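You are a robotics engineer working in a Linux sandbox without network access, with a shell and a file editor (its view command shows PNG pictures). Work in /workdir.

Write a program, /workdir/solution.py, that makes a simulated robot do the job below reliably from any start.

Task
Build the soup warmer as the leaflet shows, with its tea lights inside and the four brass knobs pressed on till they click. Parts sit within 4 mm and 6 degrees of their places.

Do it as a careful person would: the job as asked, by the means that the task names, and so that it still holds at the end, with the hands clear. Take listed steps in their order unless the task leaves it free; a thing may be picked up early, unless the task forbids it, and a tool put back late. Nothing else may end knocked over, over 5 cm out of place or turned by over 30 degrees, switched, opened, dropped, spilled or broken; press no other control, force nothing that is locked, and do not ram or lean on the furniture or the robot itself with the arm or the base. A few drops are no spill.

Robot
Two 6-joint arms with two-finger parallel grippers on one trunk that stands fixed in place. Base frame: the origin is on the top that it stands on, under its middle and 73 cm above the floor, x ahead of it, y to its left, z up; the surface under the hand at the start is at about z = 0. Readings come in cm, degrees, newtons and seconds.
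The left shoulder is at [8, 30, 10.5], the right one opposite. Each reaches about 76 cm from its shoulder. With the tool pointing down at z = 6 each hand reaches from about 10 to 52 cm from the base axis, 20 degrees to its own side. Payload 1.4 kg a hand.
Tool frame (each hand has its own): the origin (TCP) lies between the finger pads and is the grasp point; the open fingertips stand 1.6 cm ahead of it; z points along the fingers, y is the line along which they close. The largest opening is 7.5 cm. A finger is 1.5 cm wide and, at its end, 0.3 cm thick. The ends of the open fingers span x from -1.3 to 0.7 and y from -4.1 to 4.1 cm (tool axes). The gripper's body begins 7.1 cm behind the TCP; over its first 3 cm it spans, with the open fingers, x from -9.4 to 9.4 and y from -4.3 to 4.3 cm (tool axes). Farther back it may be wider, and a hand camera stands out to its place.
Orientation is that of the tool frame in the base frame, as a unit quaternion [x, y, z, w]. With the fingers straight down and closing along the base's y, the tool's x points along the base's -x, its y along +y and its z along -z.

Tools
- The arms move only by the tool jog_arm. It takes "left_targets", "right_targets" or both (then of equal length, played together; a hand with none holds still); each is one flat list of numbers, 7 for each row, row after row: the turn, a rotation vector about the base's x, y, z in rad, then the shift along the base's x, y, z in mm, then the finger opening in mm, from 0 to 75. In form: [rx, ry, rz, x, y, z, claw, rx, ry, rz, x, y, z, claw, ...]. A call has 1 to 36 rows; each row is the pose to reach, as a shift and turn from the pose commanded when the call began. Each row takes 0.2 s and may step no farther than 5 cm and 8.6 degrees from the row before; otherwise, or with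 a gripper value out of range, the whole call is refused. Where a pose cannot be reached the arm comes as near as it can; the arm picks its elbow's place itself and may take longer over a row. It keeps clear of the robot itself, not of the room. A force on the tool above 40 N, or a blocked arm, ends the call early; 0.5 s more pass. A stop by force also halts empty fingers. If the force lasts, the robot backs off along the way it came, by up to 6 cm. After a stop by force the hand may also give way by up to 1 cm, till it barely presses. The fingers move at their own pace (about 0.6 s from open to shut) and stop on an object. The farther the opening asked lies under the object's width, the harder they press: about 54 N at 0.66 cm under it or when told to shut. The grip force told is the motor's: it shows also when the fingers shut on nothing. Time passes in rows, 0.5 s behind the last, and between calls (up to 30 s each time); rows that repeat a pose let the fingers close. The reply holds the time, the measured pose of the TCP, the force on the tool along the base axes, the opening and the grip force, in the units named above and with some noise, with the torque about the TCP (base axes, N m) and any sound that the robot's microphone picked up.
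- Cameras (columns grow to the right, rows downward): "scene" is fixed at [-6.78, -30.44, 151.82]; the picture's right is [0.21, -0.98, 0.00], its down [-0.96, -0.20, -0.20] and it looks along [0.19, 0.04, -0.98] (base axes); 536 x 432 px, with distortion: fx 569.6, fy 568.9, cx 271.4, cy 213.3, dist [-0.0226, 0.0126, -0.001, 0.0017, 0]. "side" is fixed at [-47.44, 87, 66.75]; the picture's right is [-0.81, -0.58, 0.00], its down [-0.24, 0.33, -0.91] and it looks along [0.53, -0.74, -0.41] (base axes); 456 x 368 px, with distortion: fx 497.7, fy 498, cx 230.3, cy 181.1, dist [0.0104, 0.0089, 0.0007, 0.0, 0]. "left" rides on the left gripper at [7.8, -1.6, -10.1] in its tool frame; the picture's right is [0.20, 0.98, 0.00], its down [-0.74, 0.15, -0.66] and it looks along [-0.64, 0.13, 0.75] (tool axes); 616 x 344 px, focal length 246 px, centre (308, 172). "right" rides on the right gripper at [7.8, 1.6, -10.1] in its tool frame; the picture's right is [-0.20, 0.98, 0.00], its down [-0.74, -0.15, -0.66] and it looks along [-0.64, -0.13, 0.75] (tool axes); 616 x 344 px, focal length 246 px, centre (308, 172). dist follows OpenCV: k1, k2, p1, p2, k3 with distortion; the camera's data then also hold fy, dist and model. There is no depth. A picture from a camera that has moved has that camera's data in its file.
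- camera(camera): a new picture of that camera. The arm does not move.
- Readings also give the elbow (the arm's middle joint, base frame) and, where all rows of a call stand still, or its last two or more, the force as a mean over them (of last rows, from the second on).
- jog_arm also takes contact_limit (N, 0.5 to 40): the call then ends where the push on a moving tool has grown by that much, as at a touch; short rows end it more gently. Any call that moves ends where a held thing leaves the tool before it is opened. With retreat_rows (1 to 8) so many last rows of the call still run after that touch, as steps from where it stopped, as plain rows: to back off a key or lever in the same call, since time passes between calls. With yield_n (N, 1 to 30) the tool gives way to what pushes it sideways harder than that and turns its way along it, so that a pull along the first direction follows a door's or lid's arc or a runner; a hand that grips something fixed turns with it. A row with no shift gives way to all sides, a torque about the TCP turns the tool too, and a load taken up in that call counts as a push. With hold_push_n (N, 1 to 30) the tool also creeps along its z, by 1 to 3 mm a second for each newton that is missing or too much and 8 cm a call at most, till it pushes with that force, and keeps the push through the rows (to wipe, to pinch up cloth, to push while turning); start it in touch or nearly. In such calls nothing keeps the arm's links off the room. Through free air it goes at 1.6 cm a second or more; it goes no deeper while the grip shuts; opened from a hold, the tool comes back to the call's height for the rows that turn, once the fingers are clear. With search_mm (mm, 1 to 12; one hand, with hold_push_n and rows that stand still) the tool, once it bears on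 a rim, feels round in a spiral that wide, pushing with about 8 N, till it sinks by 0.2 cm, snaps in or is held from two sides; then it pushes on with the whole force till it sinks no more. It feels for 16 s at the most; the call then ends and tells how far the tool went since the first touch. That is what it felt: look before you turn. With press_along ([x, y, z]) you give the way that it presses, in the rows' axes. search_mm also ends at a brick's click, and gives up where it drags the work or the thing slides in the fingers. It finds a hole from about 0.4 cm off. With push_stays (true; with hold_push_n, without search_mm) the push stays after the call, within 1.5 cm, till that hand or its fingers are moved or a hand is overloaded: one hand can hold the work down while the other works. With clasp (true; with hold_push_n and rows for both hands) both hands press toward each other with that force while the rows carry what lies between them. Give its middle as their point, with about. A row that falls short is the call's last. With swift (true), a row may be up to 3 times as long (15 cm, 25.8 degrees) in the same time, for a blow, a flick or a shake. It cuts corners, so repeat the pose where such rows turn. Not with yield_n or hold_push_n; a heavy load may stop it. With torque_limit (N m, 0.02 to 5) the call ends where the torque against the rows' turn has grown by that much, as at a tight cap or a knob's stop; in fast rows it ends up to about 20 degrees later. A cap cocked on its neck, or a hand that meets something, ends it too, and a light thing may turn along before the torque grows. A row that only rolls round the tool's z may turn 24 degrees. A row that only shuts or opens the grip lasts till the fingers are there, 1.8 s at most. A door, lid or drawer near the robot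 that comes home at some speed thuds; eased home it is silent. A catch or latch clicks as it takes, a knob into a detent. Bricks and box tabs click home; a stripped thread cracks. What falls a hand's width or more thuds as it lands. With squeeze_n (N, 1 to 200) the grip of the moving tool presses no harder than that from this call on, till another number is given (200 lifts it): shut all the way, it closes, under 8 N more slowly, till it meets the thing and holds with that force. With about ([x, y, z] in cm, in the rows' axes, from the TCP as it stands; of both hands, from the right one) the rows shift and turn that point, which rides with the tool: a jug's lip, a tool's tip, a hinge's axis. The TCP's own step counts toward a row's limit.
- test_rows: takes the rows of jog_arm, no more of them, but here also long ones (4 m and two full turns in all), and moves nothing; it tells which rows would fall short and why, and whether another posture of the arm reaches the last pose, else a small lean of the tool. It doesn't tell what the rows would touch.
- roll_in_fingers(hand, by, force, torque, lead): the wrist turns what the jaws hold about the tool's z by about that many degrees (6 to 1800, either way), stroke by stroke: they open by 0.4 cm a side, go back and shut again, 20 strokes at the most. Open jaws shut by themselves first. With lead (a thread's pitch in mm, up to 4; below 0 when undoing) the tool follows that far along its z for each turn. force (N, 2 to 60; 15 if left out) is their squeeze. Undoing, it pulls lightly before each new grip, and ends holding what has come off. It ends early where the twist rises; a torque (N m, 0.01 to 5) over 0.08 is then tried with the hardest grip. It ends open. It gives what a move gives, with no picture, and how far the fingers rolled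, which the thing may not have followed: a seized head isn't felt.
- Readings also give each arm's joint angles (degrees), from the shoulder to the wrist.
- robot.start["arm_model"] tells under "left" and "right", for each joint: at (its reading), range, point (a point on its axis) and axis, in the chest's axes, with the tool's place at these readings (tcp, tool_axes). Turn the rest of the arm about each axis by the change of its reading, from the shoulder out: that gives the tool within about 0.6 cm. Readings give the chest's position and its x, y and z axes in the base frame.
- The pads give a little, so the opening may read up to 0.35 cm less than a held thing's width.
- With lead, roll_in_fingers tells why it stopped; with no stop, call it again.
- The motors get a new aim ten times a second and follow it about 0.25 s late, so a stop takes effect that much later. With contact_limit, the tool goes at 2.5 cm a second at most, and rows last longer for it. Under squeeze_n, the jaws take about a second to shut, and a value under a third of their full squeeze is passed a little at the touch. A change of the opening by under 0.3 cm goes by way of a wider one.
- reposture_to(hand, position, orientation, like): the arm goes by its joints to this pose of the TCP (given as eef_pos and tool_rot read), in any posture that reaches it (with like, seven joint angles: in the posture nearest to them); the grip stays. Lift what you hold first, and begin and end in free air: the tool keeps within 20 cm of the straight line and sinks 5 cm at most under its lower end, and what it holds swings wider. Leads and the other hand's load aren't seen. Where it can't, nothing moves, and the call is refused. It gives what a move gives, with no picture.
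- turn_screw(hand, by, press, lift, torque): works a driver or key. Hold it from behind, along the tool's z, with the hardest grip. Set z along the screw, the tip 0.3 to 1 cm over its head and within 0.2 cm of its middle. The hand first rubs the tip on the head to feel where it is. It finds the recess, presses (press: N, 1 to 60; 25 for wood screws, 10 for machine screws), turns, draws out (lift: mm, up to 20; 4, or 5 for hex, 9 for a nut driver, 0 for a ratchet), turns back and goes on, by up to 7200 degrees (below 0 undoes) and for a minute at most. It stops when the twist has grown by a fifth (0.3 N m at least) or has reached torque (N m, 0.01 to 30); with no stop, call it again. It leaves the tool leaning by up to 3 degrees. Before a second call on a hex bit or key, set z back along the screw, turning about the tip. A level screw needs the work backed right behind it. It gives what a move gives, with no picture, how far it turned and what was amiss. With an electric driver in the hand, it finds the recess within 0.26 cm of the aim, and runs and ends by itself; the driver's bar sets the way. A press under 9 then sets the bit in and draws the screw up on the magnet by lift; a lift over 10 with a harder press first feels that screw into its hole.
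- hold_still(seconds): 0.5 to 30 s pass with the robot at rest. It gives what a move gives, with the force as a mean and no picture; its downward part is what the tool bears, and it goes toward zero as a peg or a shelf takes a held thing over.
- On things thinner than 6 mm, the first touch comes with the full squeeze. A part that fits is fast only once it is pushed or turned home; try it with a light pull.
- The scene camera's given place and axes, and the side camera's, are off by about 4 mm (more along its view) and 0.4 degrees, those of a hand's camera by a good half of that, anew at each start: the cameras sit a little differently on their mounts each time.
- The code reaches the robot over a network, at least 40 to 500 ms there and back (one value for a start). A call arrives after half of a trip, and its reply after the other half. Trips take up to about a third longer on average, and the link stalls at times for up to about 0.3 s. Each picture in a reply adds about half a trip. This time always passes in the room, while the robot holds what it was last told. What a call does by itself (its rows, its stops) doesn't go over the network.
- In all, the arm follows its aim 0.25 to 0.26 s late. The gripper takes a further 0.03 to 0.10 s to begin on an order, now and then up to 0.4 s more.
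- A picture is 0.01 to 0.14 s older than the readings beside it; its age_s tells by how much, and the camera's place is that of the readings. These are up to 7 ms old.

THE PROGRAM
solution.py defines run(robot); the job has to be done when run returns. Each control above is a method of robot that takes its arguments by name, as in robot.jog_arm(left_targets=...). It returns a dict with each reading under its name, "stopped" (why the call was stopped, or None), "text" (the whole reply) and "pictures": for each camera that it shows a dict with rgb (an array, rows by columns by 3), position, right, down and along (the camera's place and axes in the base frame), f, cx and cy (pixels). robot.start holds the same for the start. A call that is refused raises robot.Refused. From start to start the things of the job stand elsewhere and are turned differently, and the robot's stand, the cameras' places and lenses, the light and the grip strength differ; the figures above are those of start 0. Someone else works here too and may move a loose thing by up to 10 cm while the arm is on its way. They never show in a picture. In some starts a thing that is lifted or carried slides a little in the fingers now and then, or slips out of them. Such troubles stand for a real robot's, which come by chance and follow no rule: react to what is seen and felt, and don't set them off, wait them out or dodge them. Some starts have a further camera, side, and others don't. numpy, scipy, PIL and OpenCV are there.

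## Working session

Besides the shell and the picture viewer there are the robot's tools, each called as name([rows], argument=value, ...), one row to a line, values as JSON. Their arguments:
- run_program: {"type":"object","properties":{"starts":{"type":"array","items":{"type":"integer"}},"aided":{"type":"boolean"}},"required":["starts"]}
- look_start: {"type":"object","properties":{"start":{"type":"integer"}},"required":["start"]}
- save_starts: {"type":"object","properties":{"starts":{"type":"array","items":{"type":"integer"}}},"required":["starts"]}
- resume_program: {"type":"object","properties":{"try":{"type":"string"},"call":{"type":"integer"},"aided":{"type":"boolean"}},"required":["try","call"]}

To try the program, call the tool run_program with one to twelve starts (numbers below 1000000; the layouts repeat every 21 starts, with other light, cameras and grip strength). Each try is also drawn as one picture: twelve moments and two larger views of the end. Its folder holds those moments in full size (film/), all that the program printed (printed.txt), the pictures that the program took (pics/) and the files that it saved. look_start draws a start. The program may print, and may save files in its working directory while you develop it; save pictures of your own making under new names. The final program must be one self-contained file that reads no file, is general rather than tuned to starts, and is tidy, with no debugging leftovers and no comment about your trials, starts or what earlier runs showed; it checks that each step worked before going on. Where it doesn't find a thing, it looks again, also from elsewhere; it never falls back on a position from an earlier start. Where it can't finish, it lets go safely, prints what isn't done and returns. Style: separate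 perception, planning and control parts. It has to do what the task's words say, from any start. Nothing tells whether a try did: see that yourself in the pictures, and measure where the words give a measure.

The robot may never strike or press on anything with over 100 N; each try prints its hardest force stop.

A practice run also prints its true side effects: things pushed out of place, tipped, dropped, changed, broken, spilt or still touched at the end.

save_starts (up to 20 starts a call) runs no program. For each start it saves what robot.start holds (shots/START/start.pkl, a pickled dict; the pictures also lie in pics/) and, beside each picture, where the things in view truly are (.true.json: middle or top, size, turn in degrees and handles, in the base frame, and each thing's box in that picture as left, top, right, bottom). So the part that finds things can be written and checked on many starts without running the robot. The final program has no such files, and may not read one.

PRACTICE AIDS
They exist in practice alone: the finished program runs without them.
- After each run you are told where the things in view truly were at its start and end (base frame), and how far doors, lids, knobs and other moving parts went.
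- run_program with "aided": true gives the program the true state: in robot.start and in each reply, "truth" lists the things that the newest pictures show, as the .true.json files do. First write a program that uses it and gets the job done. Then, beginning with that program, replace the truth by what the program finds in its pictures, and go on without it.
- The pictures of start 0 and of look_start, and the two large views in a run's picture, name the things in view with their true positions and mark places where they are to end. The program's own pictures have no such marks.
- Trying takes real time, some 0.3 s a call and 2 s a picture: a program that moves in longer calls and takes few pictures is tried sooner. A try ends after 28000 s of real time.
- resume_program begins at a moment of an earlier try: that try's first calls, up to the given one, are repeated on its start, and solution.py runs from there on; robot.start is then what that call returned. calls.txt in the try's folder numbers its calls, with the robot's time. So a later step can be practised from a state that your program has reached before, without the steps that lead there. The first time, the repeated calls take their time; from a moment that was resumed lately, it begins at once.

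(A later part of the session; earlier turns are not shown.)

```bash
cd /workdir; ls; wc -l src/*; cat mk.sh
```

```text
__pycache__
calls.py
chartdata.py
dev.py
devlayer.py
devworld.py
e1.py
e10.py
e11.py
e12.py
e13.py
e14.py
e2.py
e3.py
e4.py
e5.py
e6.py
e7.py
e8.py
e9.py
ed.py
exp
grid.py
held.pkl
mk.sh
mont.py
o1.txt
o2.txt
old
pics
runs
shots
show.py
solution.py
src
start0
t_asm.py
t_b1.py
t_cache.py
t_cal.py
t_cal3.py
t_col.py
t_exam.py
t_exam2.py
t_fing.py
t_fing2.py
t_fric.py
t_fric2.py
t_fric3.py
t_h0.py
t_h1.py
t_h2.py
t_h3.py
t_held.py
t_in.py
t_joint.py
t_k2.py
t_kin.py
t_kn.py
t_knob.py
t_knob2.py
t_lay.py
t_leaf.py
t_moved.py
t_p1.py
t_pick.py
t_pin.py
t_pin2.py
t_pin3.py
t_pin4.py
t_plan.py
t_plan2.py
t_probe.py
t_prof.py
t_rect.py
t_ring.py
t_round.py
t_self.py
t_self2.py
t_self3.py
t_self4.py
t_slip.py
t_spot.py
t_srch.py
t_survey.py
t_sw2.py
t_sw3.py
t_sw4.py
t_sw5.py
t_sw6.py
t_sw7.py
t_swing.py
t_tile.py
t_tl.py
t_tool.py
t_true.py
t_v.py
t_where.py
t_why.py
t_why2.py
t_wind.py
t_x.py
t_x2.py
t_x3.py
t_x4.py
t_x5.py
t_x6.py
t_x7.py
tab.py
tiles.pkl
tr.sh
v
   136 src/10_geometry.py
   158 src/20_shapes.py
   188 src/25_parts.py
   147 src/30_views.py
   287 src/40_survey.py
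   227 src/50_kinematics.py
   331 src/60_planning.py
   140 src/70_control.py
   498 src/80_job.py
  2112 total
#!/bin/bash
cd /workdir; cat src/*.py > solution.py; [ "$1" = final ] || cat devlayer.py $1 >> solution.py; python3 -m py_compile solution.py && python3 -m pyflakes solution.py 2>/dev/null | head
```

```bash
cd /workdir; cat src/80_job.py
```

```text
# =====================================================================================
# THE JOB: moving the arms in turn
# =====================================================================================

class Crew:
    """The two arms, of which one works while the other rests, and the views from their cameras."""

    def __init__(self, robot):
        chest = np.array(robot.start["chest position"])
        self.limbs = {hand: Limb(hand, Chain(robot.start["arm_model"][hand], chest)) for hand in HANDS}
        self.arms = {hand: Arm(robot, limb) for hand, limb in self.limbs.items()}
        self.world = World([limb.chain.foot for limb in self.limbs.values()])
        self.robot, self.planner, self.active = robot, Planner(self.limbs, self.world), None

    def hands_by_distance(self, place):
        return sorted(HANDS, key=lambda hand: norm(self.limbs[hand].chain.foot - place))

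    def rest(self):
        if self.active:
            self.travel(self.active, self.planner.rests[self.active.hand], hand_balls(self.active.hand, self.active.opening))
        self.active = None

    def take_up(self, hand):
        """Gives the hand's arm, with the other one put to rest."""
        if self.active is not self.arms[hand]:
            self.rest()
        self.active = self.arms[hand]
        return self.active

    def route(self, arm, goal, balls, onward):
        """A free way to a posture, from which the robot says that it can go on to the onward postures."""
        for _ in range(4 if np.isfinite([goal, *onward]).all() else 0):
            route = self.planner.path(arm.hand, arm.joints, goal, balls)
            refused = goal if route is None else arm.first_refused([*route, *onward])
            if refused is None:
                return route
            self.planner.barred[arm.hand].append(refused)
            if min(norm((refused - posture) * Planner.PACE) for posture in (goal, *onward)) < 5:
                break
        raise NoWay(f"the {arm.hand} arm cannot get to a place")

    def travel(self, arm, goal, balls, onward=()):
        for posture in self.route(arm, goal, balls, onward):
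            arm.sweep(posture)
        if not norm(arm.tool[:3, 3] - arm.limb.tool(goal)[:3, 3]) < 2.5:
            self.planner.barred[arm.hand].append(goal)
            raise Trouble(f"the {arm.hand} arm did not get to a place")

    def mask_arms(self, view, border, own_hand=None):
        for hand, arm in self.arms.items():
            balls = hand_balls(hand, arm.width)
            centres, radii = body_balls(arm.limb, arm.joints[None], balls)
            shown = slice(len(balls), len(balls) + 6) if hand == own_hand else slice(None)
            view.cover_balls(centres[0, shown], radii[shown] + border)
        return view

    def look(self, arm):
        picture = self.robot.camera(camera=arm.hand)["pictures"][arm.hand]
        view = hand_view(picture, arm.hand, arm.width)
        view.frame = arm.limb.tool(arm.limb.chain.solve(view.frame @ inverse(MOUNTS[arm.hand]))[0]) @ arm.limb.mount
        return self.mask_arms(view, 0.5, arm.hand)

    def overview(self):
        return self.mask_arms(View(self.robot.camera(camera="scene")["pictures"]["scene"]), 1.5)

    def tour(self, hand, target, ranges, marks, count, without=None):
        """Takes the hand's camera to that many different viewpoints in turn, and yields the views."""
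        costs, postures, eyes = self.planner.viewpoints(hand, target, ranges, marks, without)
        costs += self.planner.random.uniform(0, 0.3, len(costs))
        for _ in range(count + 4 if len(costs) else 0):
            arm = self.take_up(hand)
            arm.opening = 7.5
            best = np.argmin(costs + np.linalg.norm((postures - arm.joints) * Planner.PACE, axis=1) / 60)
            costs = costs + 4 * np.exp(-(np.linalg.norm(unit(eyes - target) - unit(eyes[best] - target), axis=1) / 0.5) ** 2)
            try:
                self.travel(arm, postures[best], hand_balls(hand, 7.5))
            except NoWay:
                continue
            yield self.look(arm)
            count -= 1
            if not count:
                return

    def close_views(self, hand, thing, count):
        """Yields views of a part from close by."""
        kind = thing.kind
        marks = carry(thing.frame, [kind.shape.high * (x, y, 1) * (0.7 if kind.round else 1) for x, y in CORNERS])
        return self.tour(hand, thing.frame[:3, 3], (6, 9, 13) if kind.round else (13, 17, 21), marks, count, thing)


# =====================================================================================
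# THE JOB: finding out where things are
# =====================================================================================

class Scout:
    """Moves the cameras about to learn where things are."""

    def __init__(self, crew):
        self.crew, self.world, self.chart = crew, crew.world, Chart(crew.world)
        self.lookouts = None

    def survey(self):
        """Folds the arms away and maps the table from above."""
        crew, world, views = self.crew, self.world, [self.crew.overview()]
        for arm in crew.arms.values():
            arm.sweep(arm.joints - (0, 15 * DEG, 0, 0, 0, 0))
        for swivel in (0, 35, -35, -75, 60):
            for hand, arm in crew.arms.items():
                arm.sweep(crew.planner.swung(hand, FOLDED, swivel))
            views.append(crew.overview())
            world.base = find_base(views)
            if world.base is not None and find_stock(views, world):
                break
        else:
            raise Trouble("the base, the grate or the tiles were not found")
        for hand, arm in crew.arms.items():
            crew.planner.rests[hand] = crew.planner.swung(hand, RESTING, -75)
            arm.sweep(crew.planner.rests[hand])
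        for view in views + [crew.overview()]:
            self.chart.add(view, 0.5)

    def calibrate(self):
        """Lets each arm learn its errors from sightings of the base."""
        world, limbs = self.world, self.crew.limbs
        base = world.base
        for hand, limb in limbs.items():
            views = []
            for view in self.crew.tour(hand, base[:3, 3] + UP * 5, (14, 18, 23), np.zeros((0, 3)), 9):
                spread, reach = ((1, 1, 1, 2, 2, 2), 20) if len(views) > 1 else ((3, 3, 3, 10, 10, 10), 30)
                found = fit(BASE, world.base, [view], spread, reach, world.parts())
                if found.support > 0.6:
                    views.append((view, limb.solve(view.frame @ inverse(limb.mount))[0]))
                    limb.note_base(views[-1][1], view.frame, found)
                    world.base = calibrate(list(limbs.values()), base)
                if len(views) == 6:
                    break
            if len(views) < 3:
                raise Trouble(f"the {hand} camera did not find the base")
            fingers = fit_fingers([view for view, _ in views], hand, self.crew.arms[hand].width)
            if fingers.support > 0.6:
                limb.note_fingers(fingers)
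                world.base = calibrate(list(limbs.values()), base)
            for view, joints in views[::2]:
                view.frame = limb.tool(joints) @ limb.mount
                self.chart.add(view, 0.4)
            self.chart.add(self.crew.overview(), 0.3)

    def examine(self, thing, hand):
        """Fits a part's pose in two views from close by, or finds that it is not there."""
        kind, world = thing.kind, self.world
        views = list(self.crew.close_views(hand, thing, 2)) or list(self.crew.close_views(other_hand(hand), thing, 2))
        if not views:
            return self.chart.reject(thing)
        world.boards = [refit_board(board, views, world) for board in world.boards]
        found = (fit_round if kind.round else fit_level)(thing, views, world)
        if found.support > 0.5 and found.count > 60:
            level = thing.frame[2, 3]
            if kind.round:
                leaning = 8 * DEG < tilt_of(found.frame) % (90 * DEG) < 82 * DEG
                level = (found.frame if leaning else resting(kind, found.frame[:3, 3], found.frame[:3, :3], world))[2, 3]
            thing.examined, thing.lift = hand, found.frame[2, 3] - level
            thing.frame = shifted(found.frame, -UP * thing.lift)
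        else:
            if thing.examined or not self.lookouts:
                self.miss(thing.frame[:3, 3])
            self.chart.reject(thing)
        for view in views:
            self.chart.add(view, 0.6)

    def confirm(self, kind, index, seat, hand):
        """Enters a part as seated if a view shows it so, or else as lying loose."""
        crew, thing = self.crew, Thing(kind, self.world.base @ seat, hand)
        for view in itertools.chain([crew.look(crew.take_up(hand))], crew.close_views(hand, thing, 3)):
            if shows_seated(view, self.world, kind, seat):
                self.world.seated[kind, index] = seat
                return self.chart.list_spots()
        self.enter(kind, thing.frame, hand)

    def enter(self, kind, frame, hand):
        """Enters a part where it should have come to rest, and looks whether it has."""
        self.world.loose.append(Thing(kind, frame, hand))
        self.examine(self.world.loose[-1], hand)

    def find_base_anew(self):
        self.crew.rest()
        found = find_base([self.crew.overview()])
        if found is not None:
            self.world.base = min(found @ GRATES.spins, key=lambda frame: norm(gap(self.world.base, frame)[3:]))

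    def miss(self, place):
        self.chart.miss(place)
        self.lookouts = None

    def look_round(self):
        """Yields views of the table: from above, then from the hands where they are needed most."""
        crew = self.crew
        crew.rest()
        yield crew.overview()
        target = np.zeros(3)
        for _ in range(20):
            target = self.chart.blind_spot(target)
            tours = (crew.tour(hand, target, (20, 14, 9), target + circle(6) * 4 + UP, 1) for hand in crew.hands_by_distance(target))
            yield from itertools.islice(itertools.chain.from_iterable(tours), 1)

    def search(self, kind):
        """Looks round until something of this kind shows up; with every view, fainter signs count."""
        self.lookouts = self.lookouts or self.look_round()
        for view in self.lookouts:
            self.chart.lenience = min(self.chart.lenience + 0.015, 0.35)
            self.chart.add(view, 0.85)
            grate = find_grate([view]) if kind is GRATES else None
            if grate is not None:
                self.world.loose.append(Thing(kind, grate))
            if any(not thing.examined for thing in self.world.of_kind(kind)):
                return
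        self.lookouts = None
        self.chart.pardon(kind)
        raise Trouble(f"no {kind.name} was found")


# =====================================================================================
# THE JOB: handling the parts
# =====================================================================================

@dataclass
class Load:
    """A part in a hand, its pose in the tool's frame, and the move that it is on."""

    arm: Arm
    kind: Kind
    held: np.ndarray
    move: Move
    seat: np.ndarray = None   # in the base's frame, once the part is over it

    @property
    def balls(self):
        return np.vstack([hand_balls(self.arm.hand, self.kind.width), held_balls(self.kind.shape, self.held)])

    @property
    def gripped(self):
        return abs(self.arm.width + 0.1 - self.kind.width) < min(0.4, self.kind.width / 2)

    def frame(self, view):
        return view.frame @ inverse(self.arm.limb.mount) @ self.held


class Builder:
    """Brings the parts to their seats one by one."""

    def __init__(self, robot):
        self.crew = Crew(robot)
        self.world, self.planner, self.scout = self.crew.world, self.crew.planner, Scout(self.crew)
        self.load, self.base_lost = None, False

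    def pick(self, move):
        thing, kind, arm = move.thing, move.thing.kind, self.crew.take_up(move.hand)
        arm.opening = kind.opening
        guess = shifted(move.pick, UP * thing.lift)
        hover = raised(guess @ move.grip, HOVER)
        self.crew.travel(arm, arm.limb.solve(hover)[0], hand_balls(arm.hand, kind.opening), arm.limb.solve(guess @ move.grip))
        arm.settle(hover, 0.3)
        found = fit(kind.shape, guess, [self.crew.look(arm)], (0.3, 0.3, 0.1, 0.5, 0.5, 0.01 if kind.round else 0.5), 12,
                    self.world.hiders(thing))
        if found.support < 0.35 and found.count > 12:
            return self.scout.examine(thing, arm.hand)
        grasp = found.frame @ move.grip
        arm.settle(raised(grasp, HOVER - 0.5), 0.15)
        arm.glide(raised(grasp, 0.2))
        arm.settle(grasp, 0.08, 3)
        if norm(arm.step_to(grasp)[:3]) > 0.55:
            self.planner.barred[arm.hand].append(arm.joints)
            arm.rise(HOVER)
            return self.scout.examine(thing, arm.hand)
        arm.fingers(0, squeeze_n=kind.squeeze)
        slip = (inverse(arm.tool) @ grasp)[:3, 3] * (1, 0, 1)
        load = Load(arm, kind, pose(slip) @ inverse(move.grip), move)
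        if not load.gripped:
            arm.fingers(kind.opening)
            arm.rise(HOVER)
            return self.scout.examine(thing, arm.hand)
        self.load = load
        self.scout.chart.forget(thing)
        arm.rise(HOVER + 0.5)
        self.refit_load(self.crew.look(arm))

    def refit_load(self, view):
        load = self.load
        if not load.gripped:
            raise Trouble(f"a {load.kind.name} slipped out of the fingers")
        load.held = fit_held(load.kind.shape, load.held, view, view.frame @ inverse(load.arm.limb.mount), self.world)

    def sight_load(self):
        """Refits the load in the hand and the base under it; gives the base's pose and the load's on the base."""
        load, world = self.load, self.world
        view = self.crew.look(load.arm)
        self.refit_load(view)
        part, on_pin = load.frame(view), load.kind is KNOBS
        base = refit_base(view, world, [(KNOB, world.base @ load.seat)] * on_pin + [(load.kind.shape, part)])
        if base is None:
            self.base_lost = True
            raise Trouble("the base is not where it was")
        if on_pin:
            load.seat = seat_on_pin(view, base, load.seat, part)
        return base, inverse(base) @ part

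    def over_seat(self, base, height, offset=(0, 0)):
        """The tool pose that holds the load at a height over its seat."""
        load = self.load
        return poised(load.arm.limb, load.kind, base @ load.seat @ pose((*offset, 0)), inverse(load.held), height)[0]

    def line_up(self, base, height, offset):
        """Steers the load by sight to a height over its seat; gives the base's pose as last seen."""
        for _ in range(3):
            aim = self.over_seat(base, height + 0.1, offset)
            self.load.arm.settle(aim, 0.1)
            base, part = self.sight_load()
            note("over", gap(shifted(self.load.seat, UP * height), part))
            if norm(gap(aim, self.over_seat(base, height + 0.1, offset))[:3]) < 0.15:
                break
        self.load.arm.settle(self.over_seat(base, height, offset), 0.06, 8)
        return base

    def lower(self, base, offset):
        """Lowers the load past its gates and into its seat; gives the miss if it sticks, else None."""
        load = self.load
        arm, kind, last = load.arm, load.kind, load.kind.gates[-1]
        stages = [(gate, 0.7) for gate in kind.gates]
        stages += [(last, 2.2)] * (last.height > 2.2) + [(last, 9)] * (last.height - 0.55 > kind.drop)
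        for gate, depth in stages:
            height, entering = max(gate.height - depth, kind.drop - 0.15), depth < 1
            if entering:
                base = self.line_up(base, gate.height + (0.3 if gate is last else 0.6), offset)
            aim = self.over_seat(base, height, offset * entering)
            arm.glide(aim, 0.3 if entering else 0.7)
            if arm.step_to(aim)[2] < -0.2:
                arm.glide(aim, 0.3)
            if arm.clicked and kind is KNOBS:
                break
            base, part = self.sight_load()
            part = inverse(load.seat) @ part
            note("in", gap(pose(), part), round(height, 2), round(foot_heights(kind, part).max(), 2), offset)
            highest = min(max(height, 0) + max(0.6, last.height / 4), gate.height - 0.2)
            if foot_heights(kind, part).max() > highest or norm(carry(part, UP * kind.shape.low[2])[:2] - offset / 2) > 0.55:
                eye = (part @ inverse(load.held) @ arm.limb.mount)[:3, 3]
                return Miss(part[:3, 3], unit(part[:3, 3] - eye), gate)
        return None

    def click_on(self):
        """Presses a knob down on its pin; tells whether it clicked."""
        arm = self.load.arm
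        for force in (20, 28):
            if not arm.clicked:
                arm.press(force)
                arm.press(2)
        return arm.clicked

    def seat_for_load(self, seats):
        """The one of these poses on the base that the load is best put in, as it is held now."""
        load, self.planner.daring = self.load, 0.5
        costs, places = self.planner.seatings(load.arm.hand, load.kind, seats, inverse(load.held)[None])
        if not np.isfinite(costs[0]):
            raise Trouble(f"a {load.kind.name} cannot be seated as it is held")
        return places[0]

    def insert(self):
        """Tries the load in its seat, learning from each miss; tells whether it went home."""
        load, misses, offset = self.load, [], np.zeros(2)
        arm, kind = load.arm, load.kind
        for _ in range(9):
            base = self.sight_load()[0]
            self.seat_for_load((self.world.base @ load.seat)[None])
            miss = self.lower(base, offset)
            if miss is None and (kind is not KNOBS or self.click_on()):
                return True
            arm.relax()
            arm.settle(self.over_seat(base, kind.hover, miss.place[:2] if miss else offset), 0.3)
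            if miss:
                misses.append(miss)
                offset = next_aim(misses) - np.clip(miss.place[:2] - offset, -0.2, 0.2) / 2
        return False

    def seat(self, index):
        load, world = self.load, self.world
        arm, kind = load.arm, load.kind
        place = self.seat_for_load(world.seat(kind, index) @ kind.spins)
        goal, hover = (poised(arm.limb, kind, place, inverse(load.held), height)[0] for height in (0, kind.hover))
        self.crew.travel(arm, arm.limb.solve(hover)[0], load.balls, arm.limb.solve(goal))
        load.seat, arm.clicked = inverse(world.base) @ place, False
        arm.settle(hover, 0.3)
        if not self.insert():
            self.planner.barred[arm.hand].append(arm.joints)
            raise Trouble(f"a {kind.name} does not go into its seat")
        self.let_go(kind.width + 0.8)
        self.scout.confirm(kind, index, load.seat, arm.hand)

    def let_go(self, opening):
        arm, self.load = self.load.arm, None
        arm.fingers(opening)
        arm.rise(HOVER + 0.5)

    def set_down(self, place):
        load = self.load
        arm, kind, goal = load.arm, load.kind, self.planner.landing(load.move, place, inverse(load.held))
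        self.crew.travel(arm, arm.limb.solve(raised(goal, HOVER))[0], load.balls)
        arm.settle(raised(goal, 1), 0.15)
        arm.settle(goal, 0.1, 2)
        self.let_go(kind.opening)
        self.scout.enter(kind, place, arm.hand)

    def advance(self, kind):
        """Does the next thing that brings a part of this kind nearer to one of its empty seats."""
        things, indices = self.world.of_kind(kind), self.world.empty_seats(kind)
        unknown = [thing for thing in things if not thing.examined]
        move = self.planner.next_move(things, indices) if things else None
        if move is None and unknown:
            self.scout.examine(unknown[0], self.crew.hands_by_distance(unknown[0].frame[:3, 3])[0])
        elif move is None and len(things) < len(indices):
            self.scout.search(kind)
        elif move is None:
            self.planner.barred = {hand: [] for hand in HANDS}
            for thing in things:
                self.scout.examine(thing, self.crew.hands_by_distance(thing.frame[:3, 3])[0])
            raise Trouble(f"a {kind.name} lies where it cannot be gripped")
        elif move.thing.examined != move.hand:
            self.scout.examine(move.thing, move.hand)
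        else:
            self.pick(move)
            if self.load and move.index is None:
                self.set_down(move.place)
            elif self.load:
                self.seat(move.index)

    def recover(self):
        """After a setback: backs off, and puts back what is held or looks what has become of it."""
        arm, load = self.crew.active, self.load
        if arm and "blocked" in str(arm.reading["stopped"]):
            self.planner.barred[arm.hand].append(arm.joints)
        if load and load.gripped:
            arm.rise(max(HOVER, load.kind.entry + 1))
            self.set_down(self.planner.refuge(load.move, inverse(load.held)))
        elif load:
            self.let_go(load.kind.width + 0.8)
            self.scout.miss(arm.tool[:3, 3])
            if load.seat is None:
                self.scout.enter(load.kind, load.move.pick, arm.hand)
            elif load.kind is not KNOBS:
                self.scout.confirm(load.kind, load.move.index, load.seat, arm.hand)
        elif arm:
            arm.rise(HOVER)
        if self.base_lost:
            self.base_lost = False
            self.scout.find_base_anew()

    def fill(self, kind):
        """Seats all parts of a kind, or gives up after too many setbacks."""
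        setbacks, step = [], True
        self.scout.lookouts, self.scout.chart.lenience = None, 0
        for _ in range(30 * len(kind.seats)):
            if not self.world.empty_seats(kind):
                return
            try:
                if step:
                    self.advance(kind)
                else:
                    self.recover()
                step = True
            except NoWay:
                step = not self.load
            except Trouble as trouble:
                step = False
                setbacks.append(trouble)
                if len(setbacks) > 6:
                    raise
        raise Trouble(f"a {kind.name} took too many tries")

    def build(self):
        self.scout.survey()
        self.scout.calibrate()
        for kind in BUILD_ORDER:
            self.fill(kind)

    def stand_down(self):
        """Sets down what may still be held, and takes the hands away."""
        for step in (self.recover, self.crew.rest) if self.load else (self.crew.rest,):
            try:
                step()
            except Trouble as trouble:
                print(f"While standing down: {trouble}.")


def run(robot):
    builder = Builder(robot)
    try:
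        builder.build()
    except Trouble as trouble:
        missing = [f"{len(builder.world.empty_seats(kind))} x {kind.name}" for kind in BUILD_ORDER if builder.world.empty_seats(kind)]
        print(f"Not done, because {trouble}. Still to be fitted: {', '.join(missing)}.")
    builder.stand_down()
```

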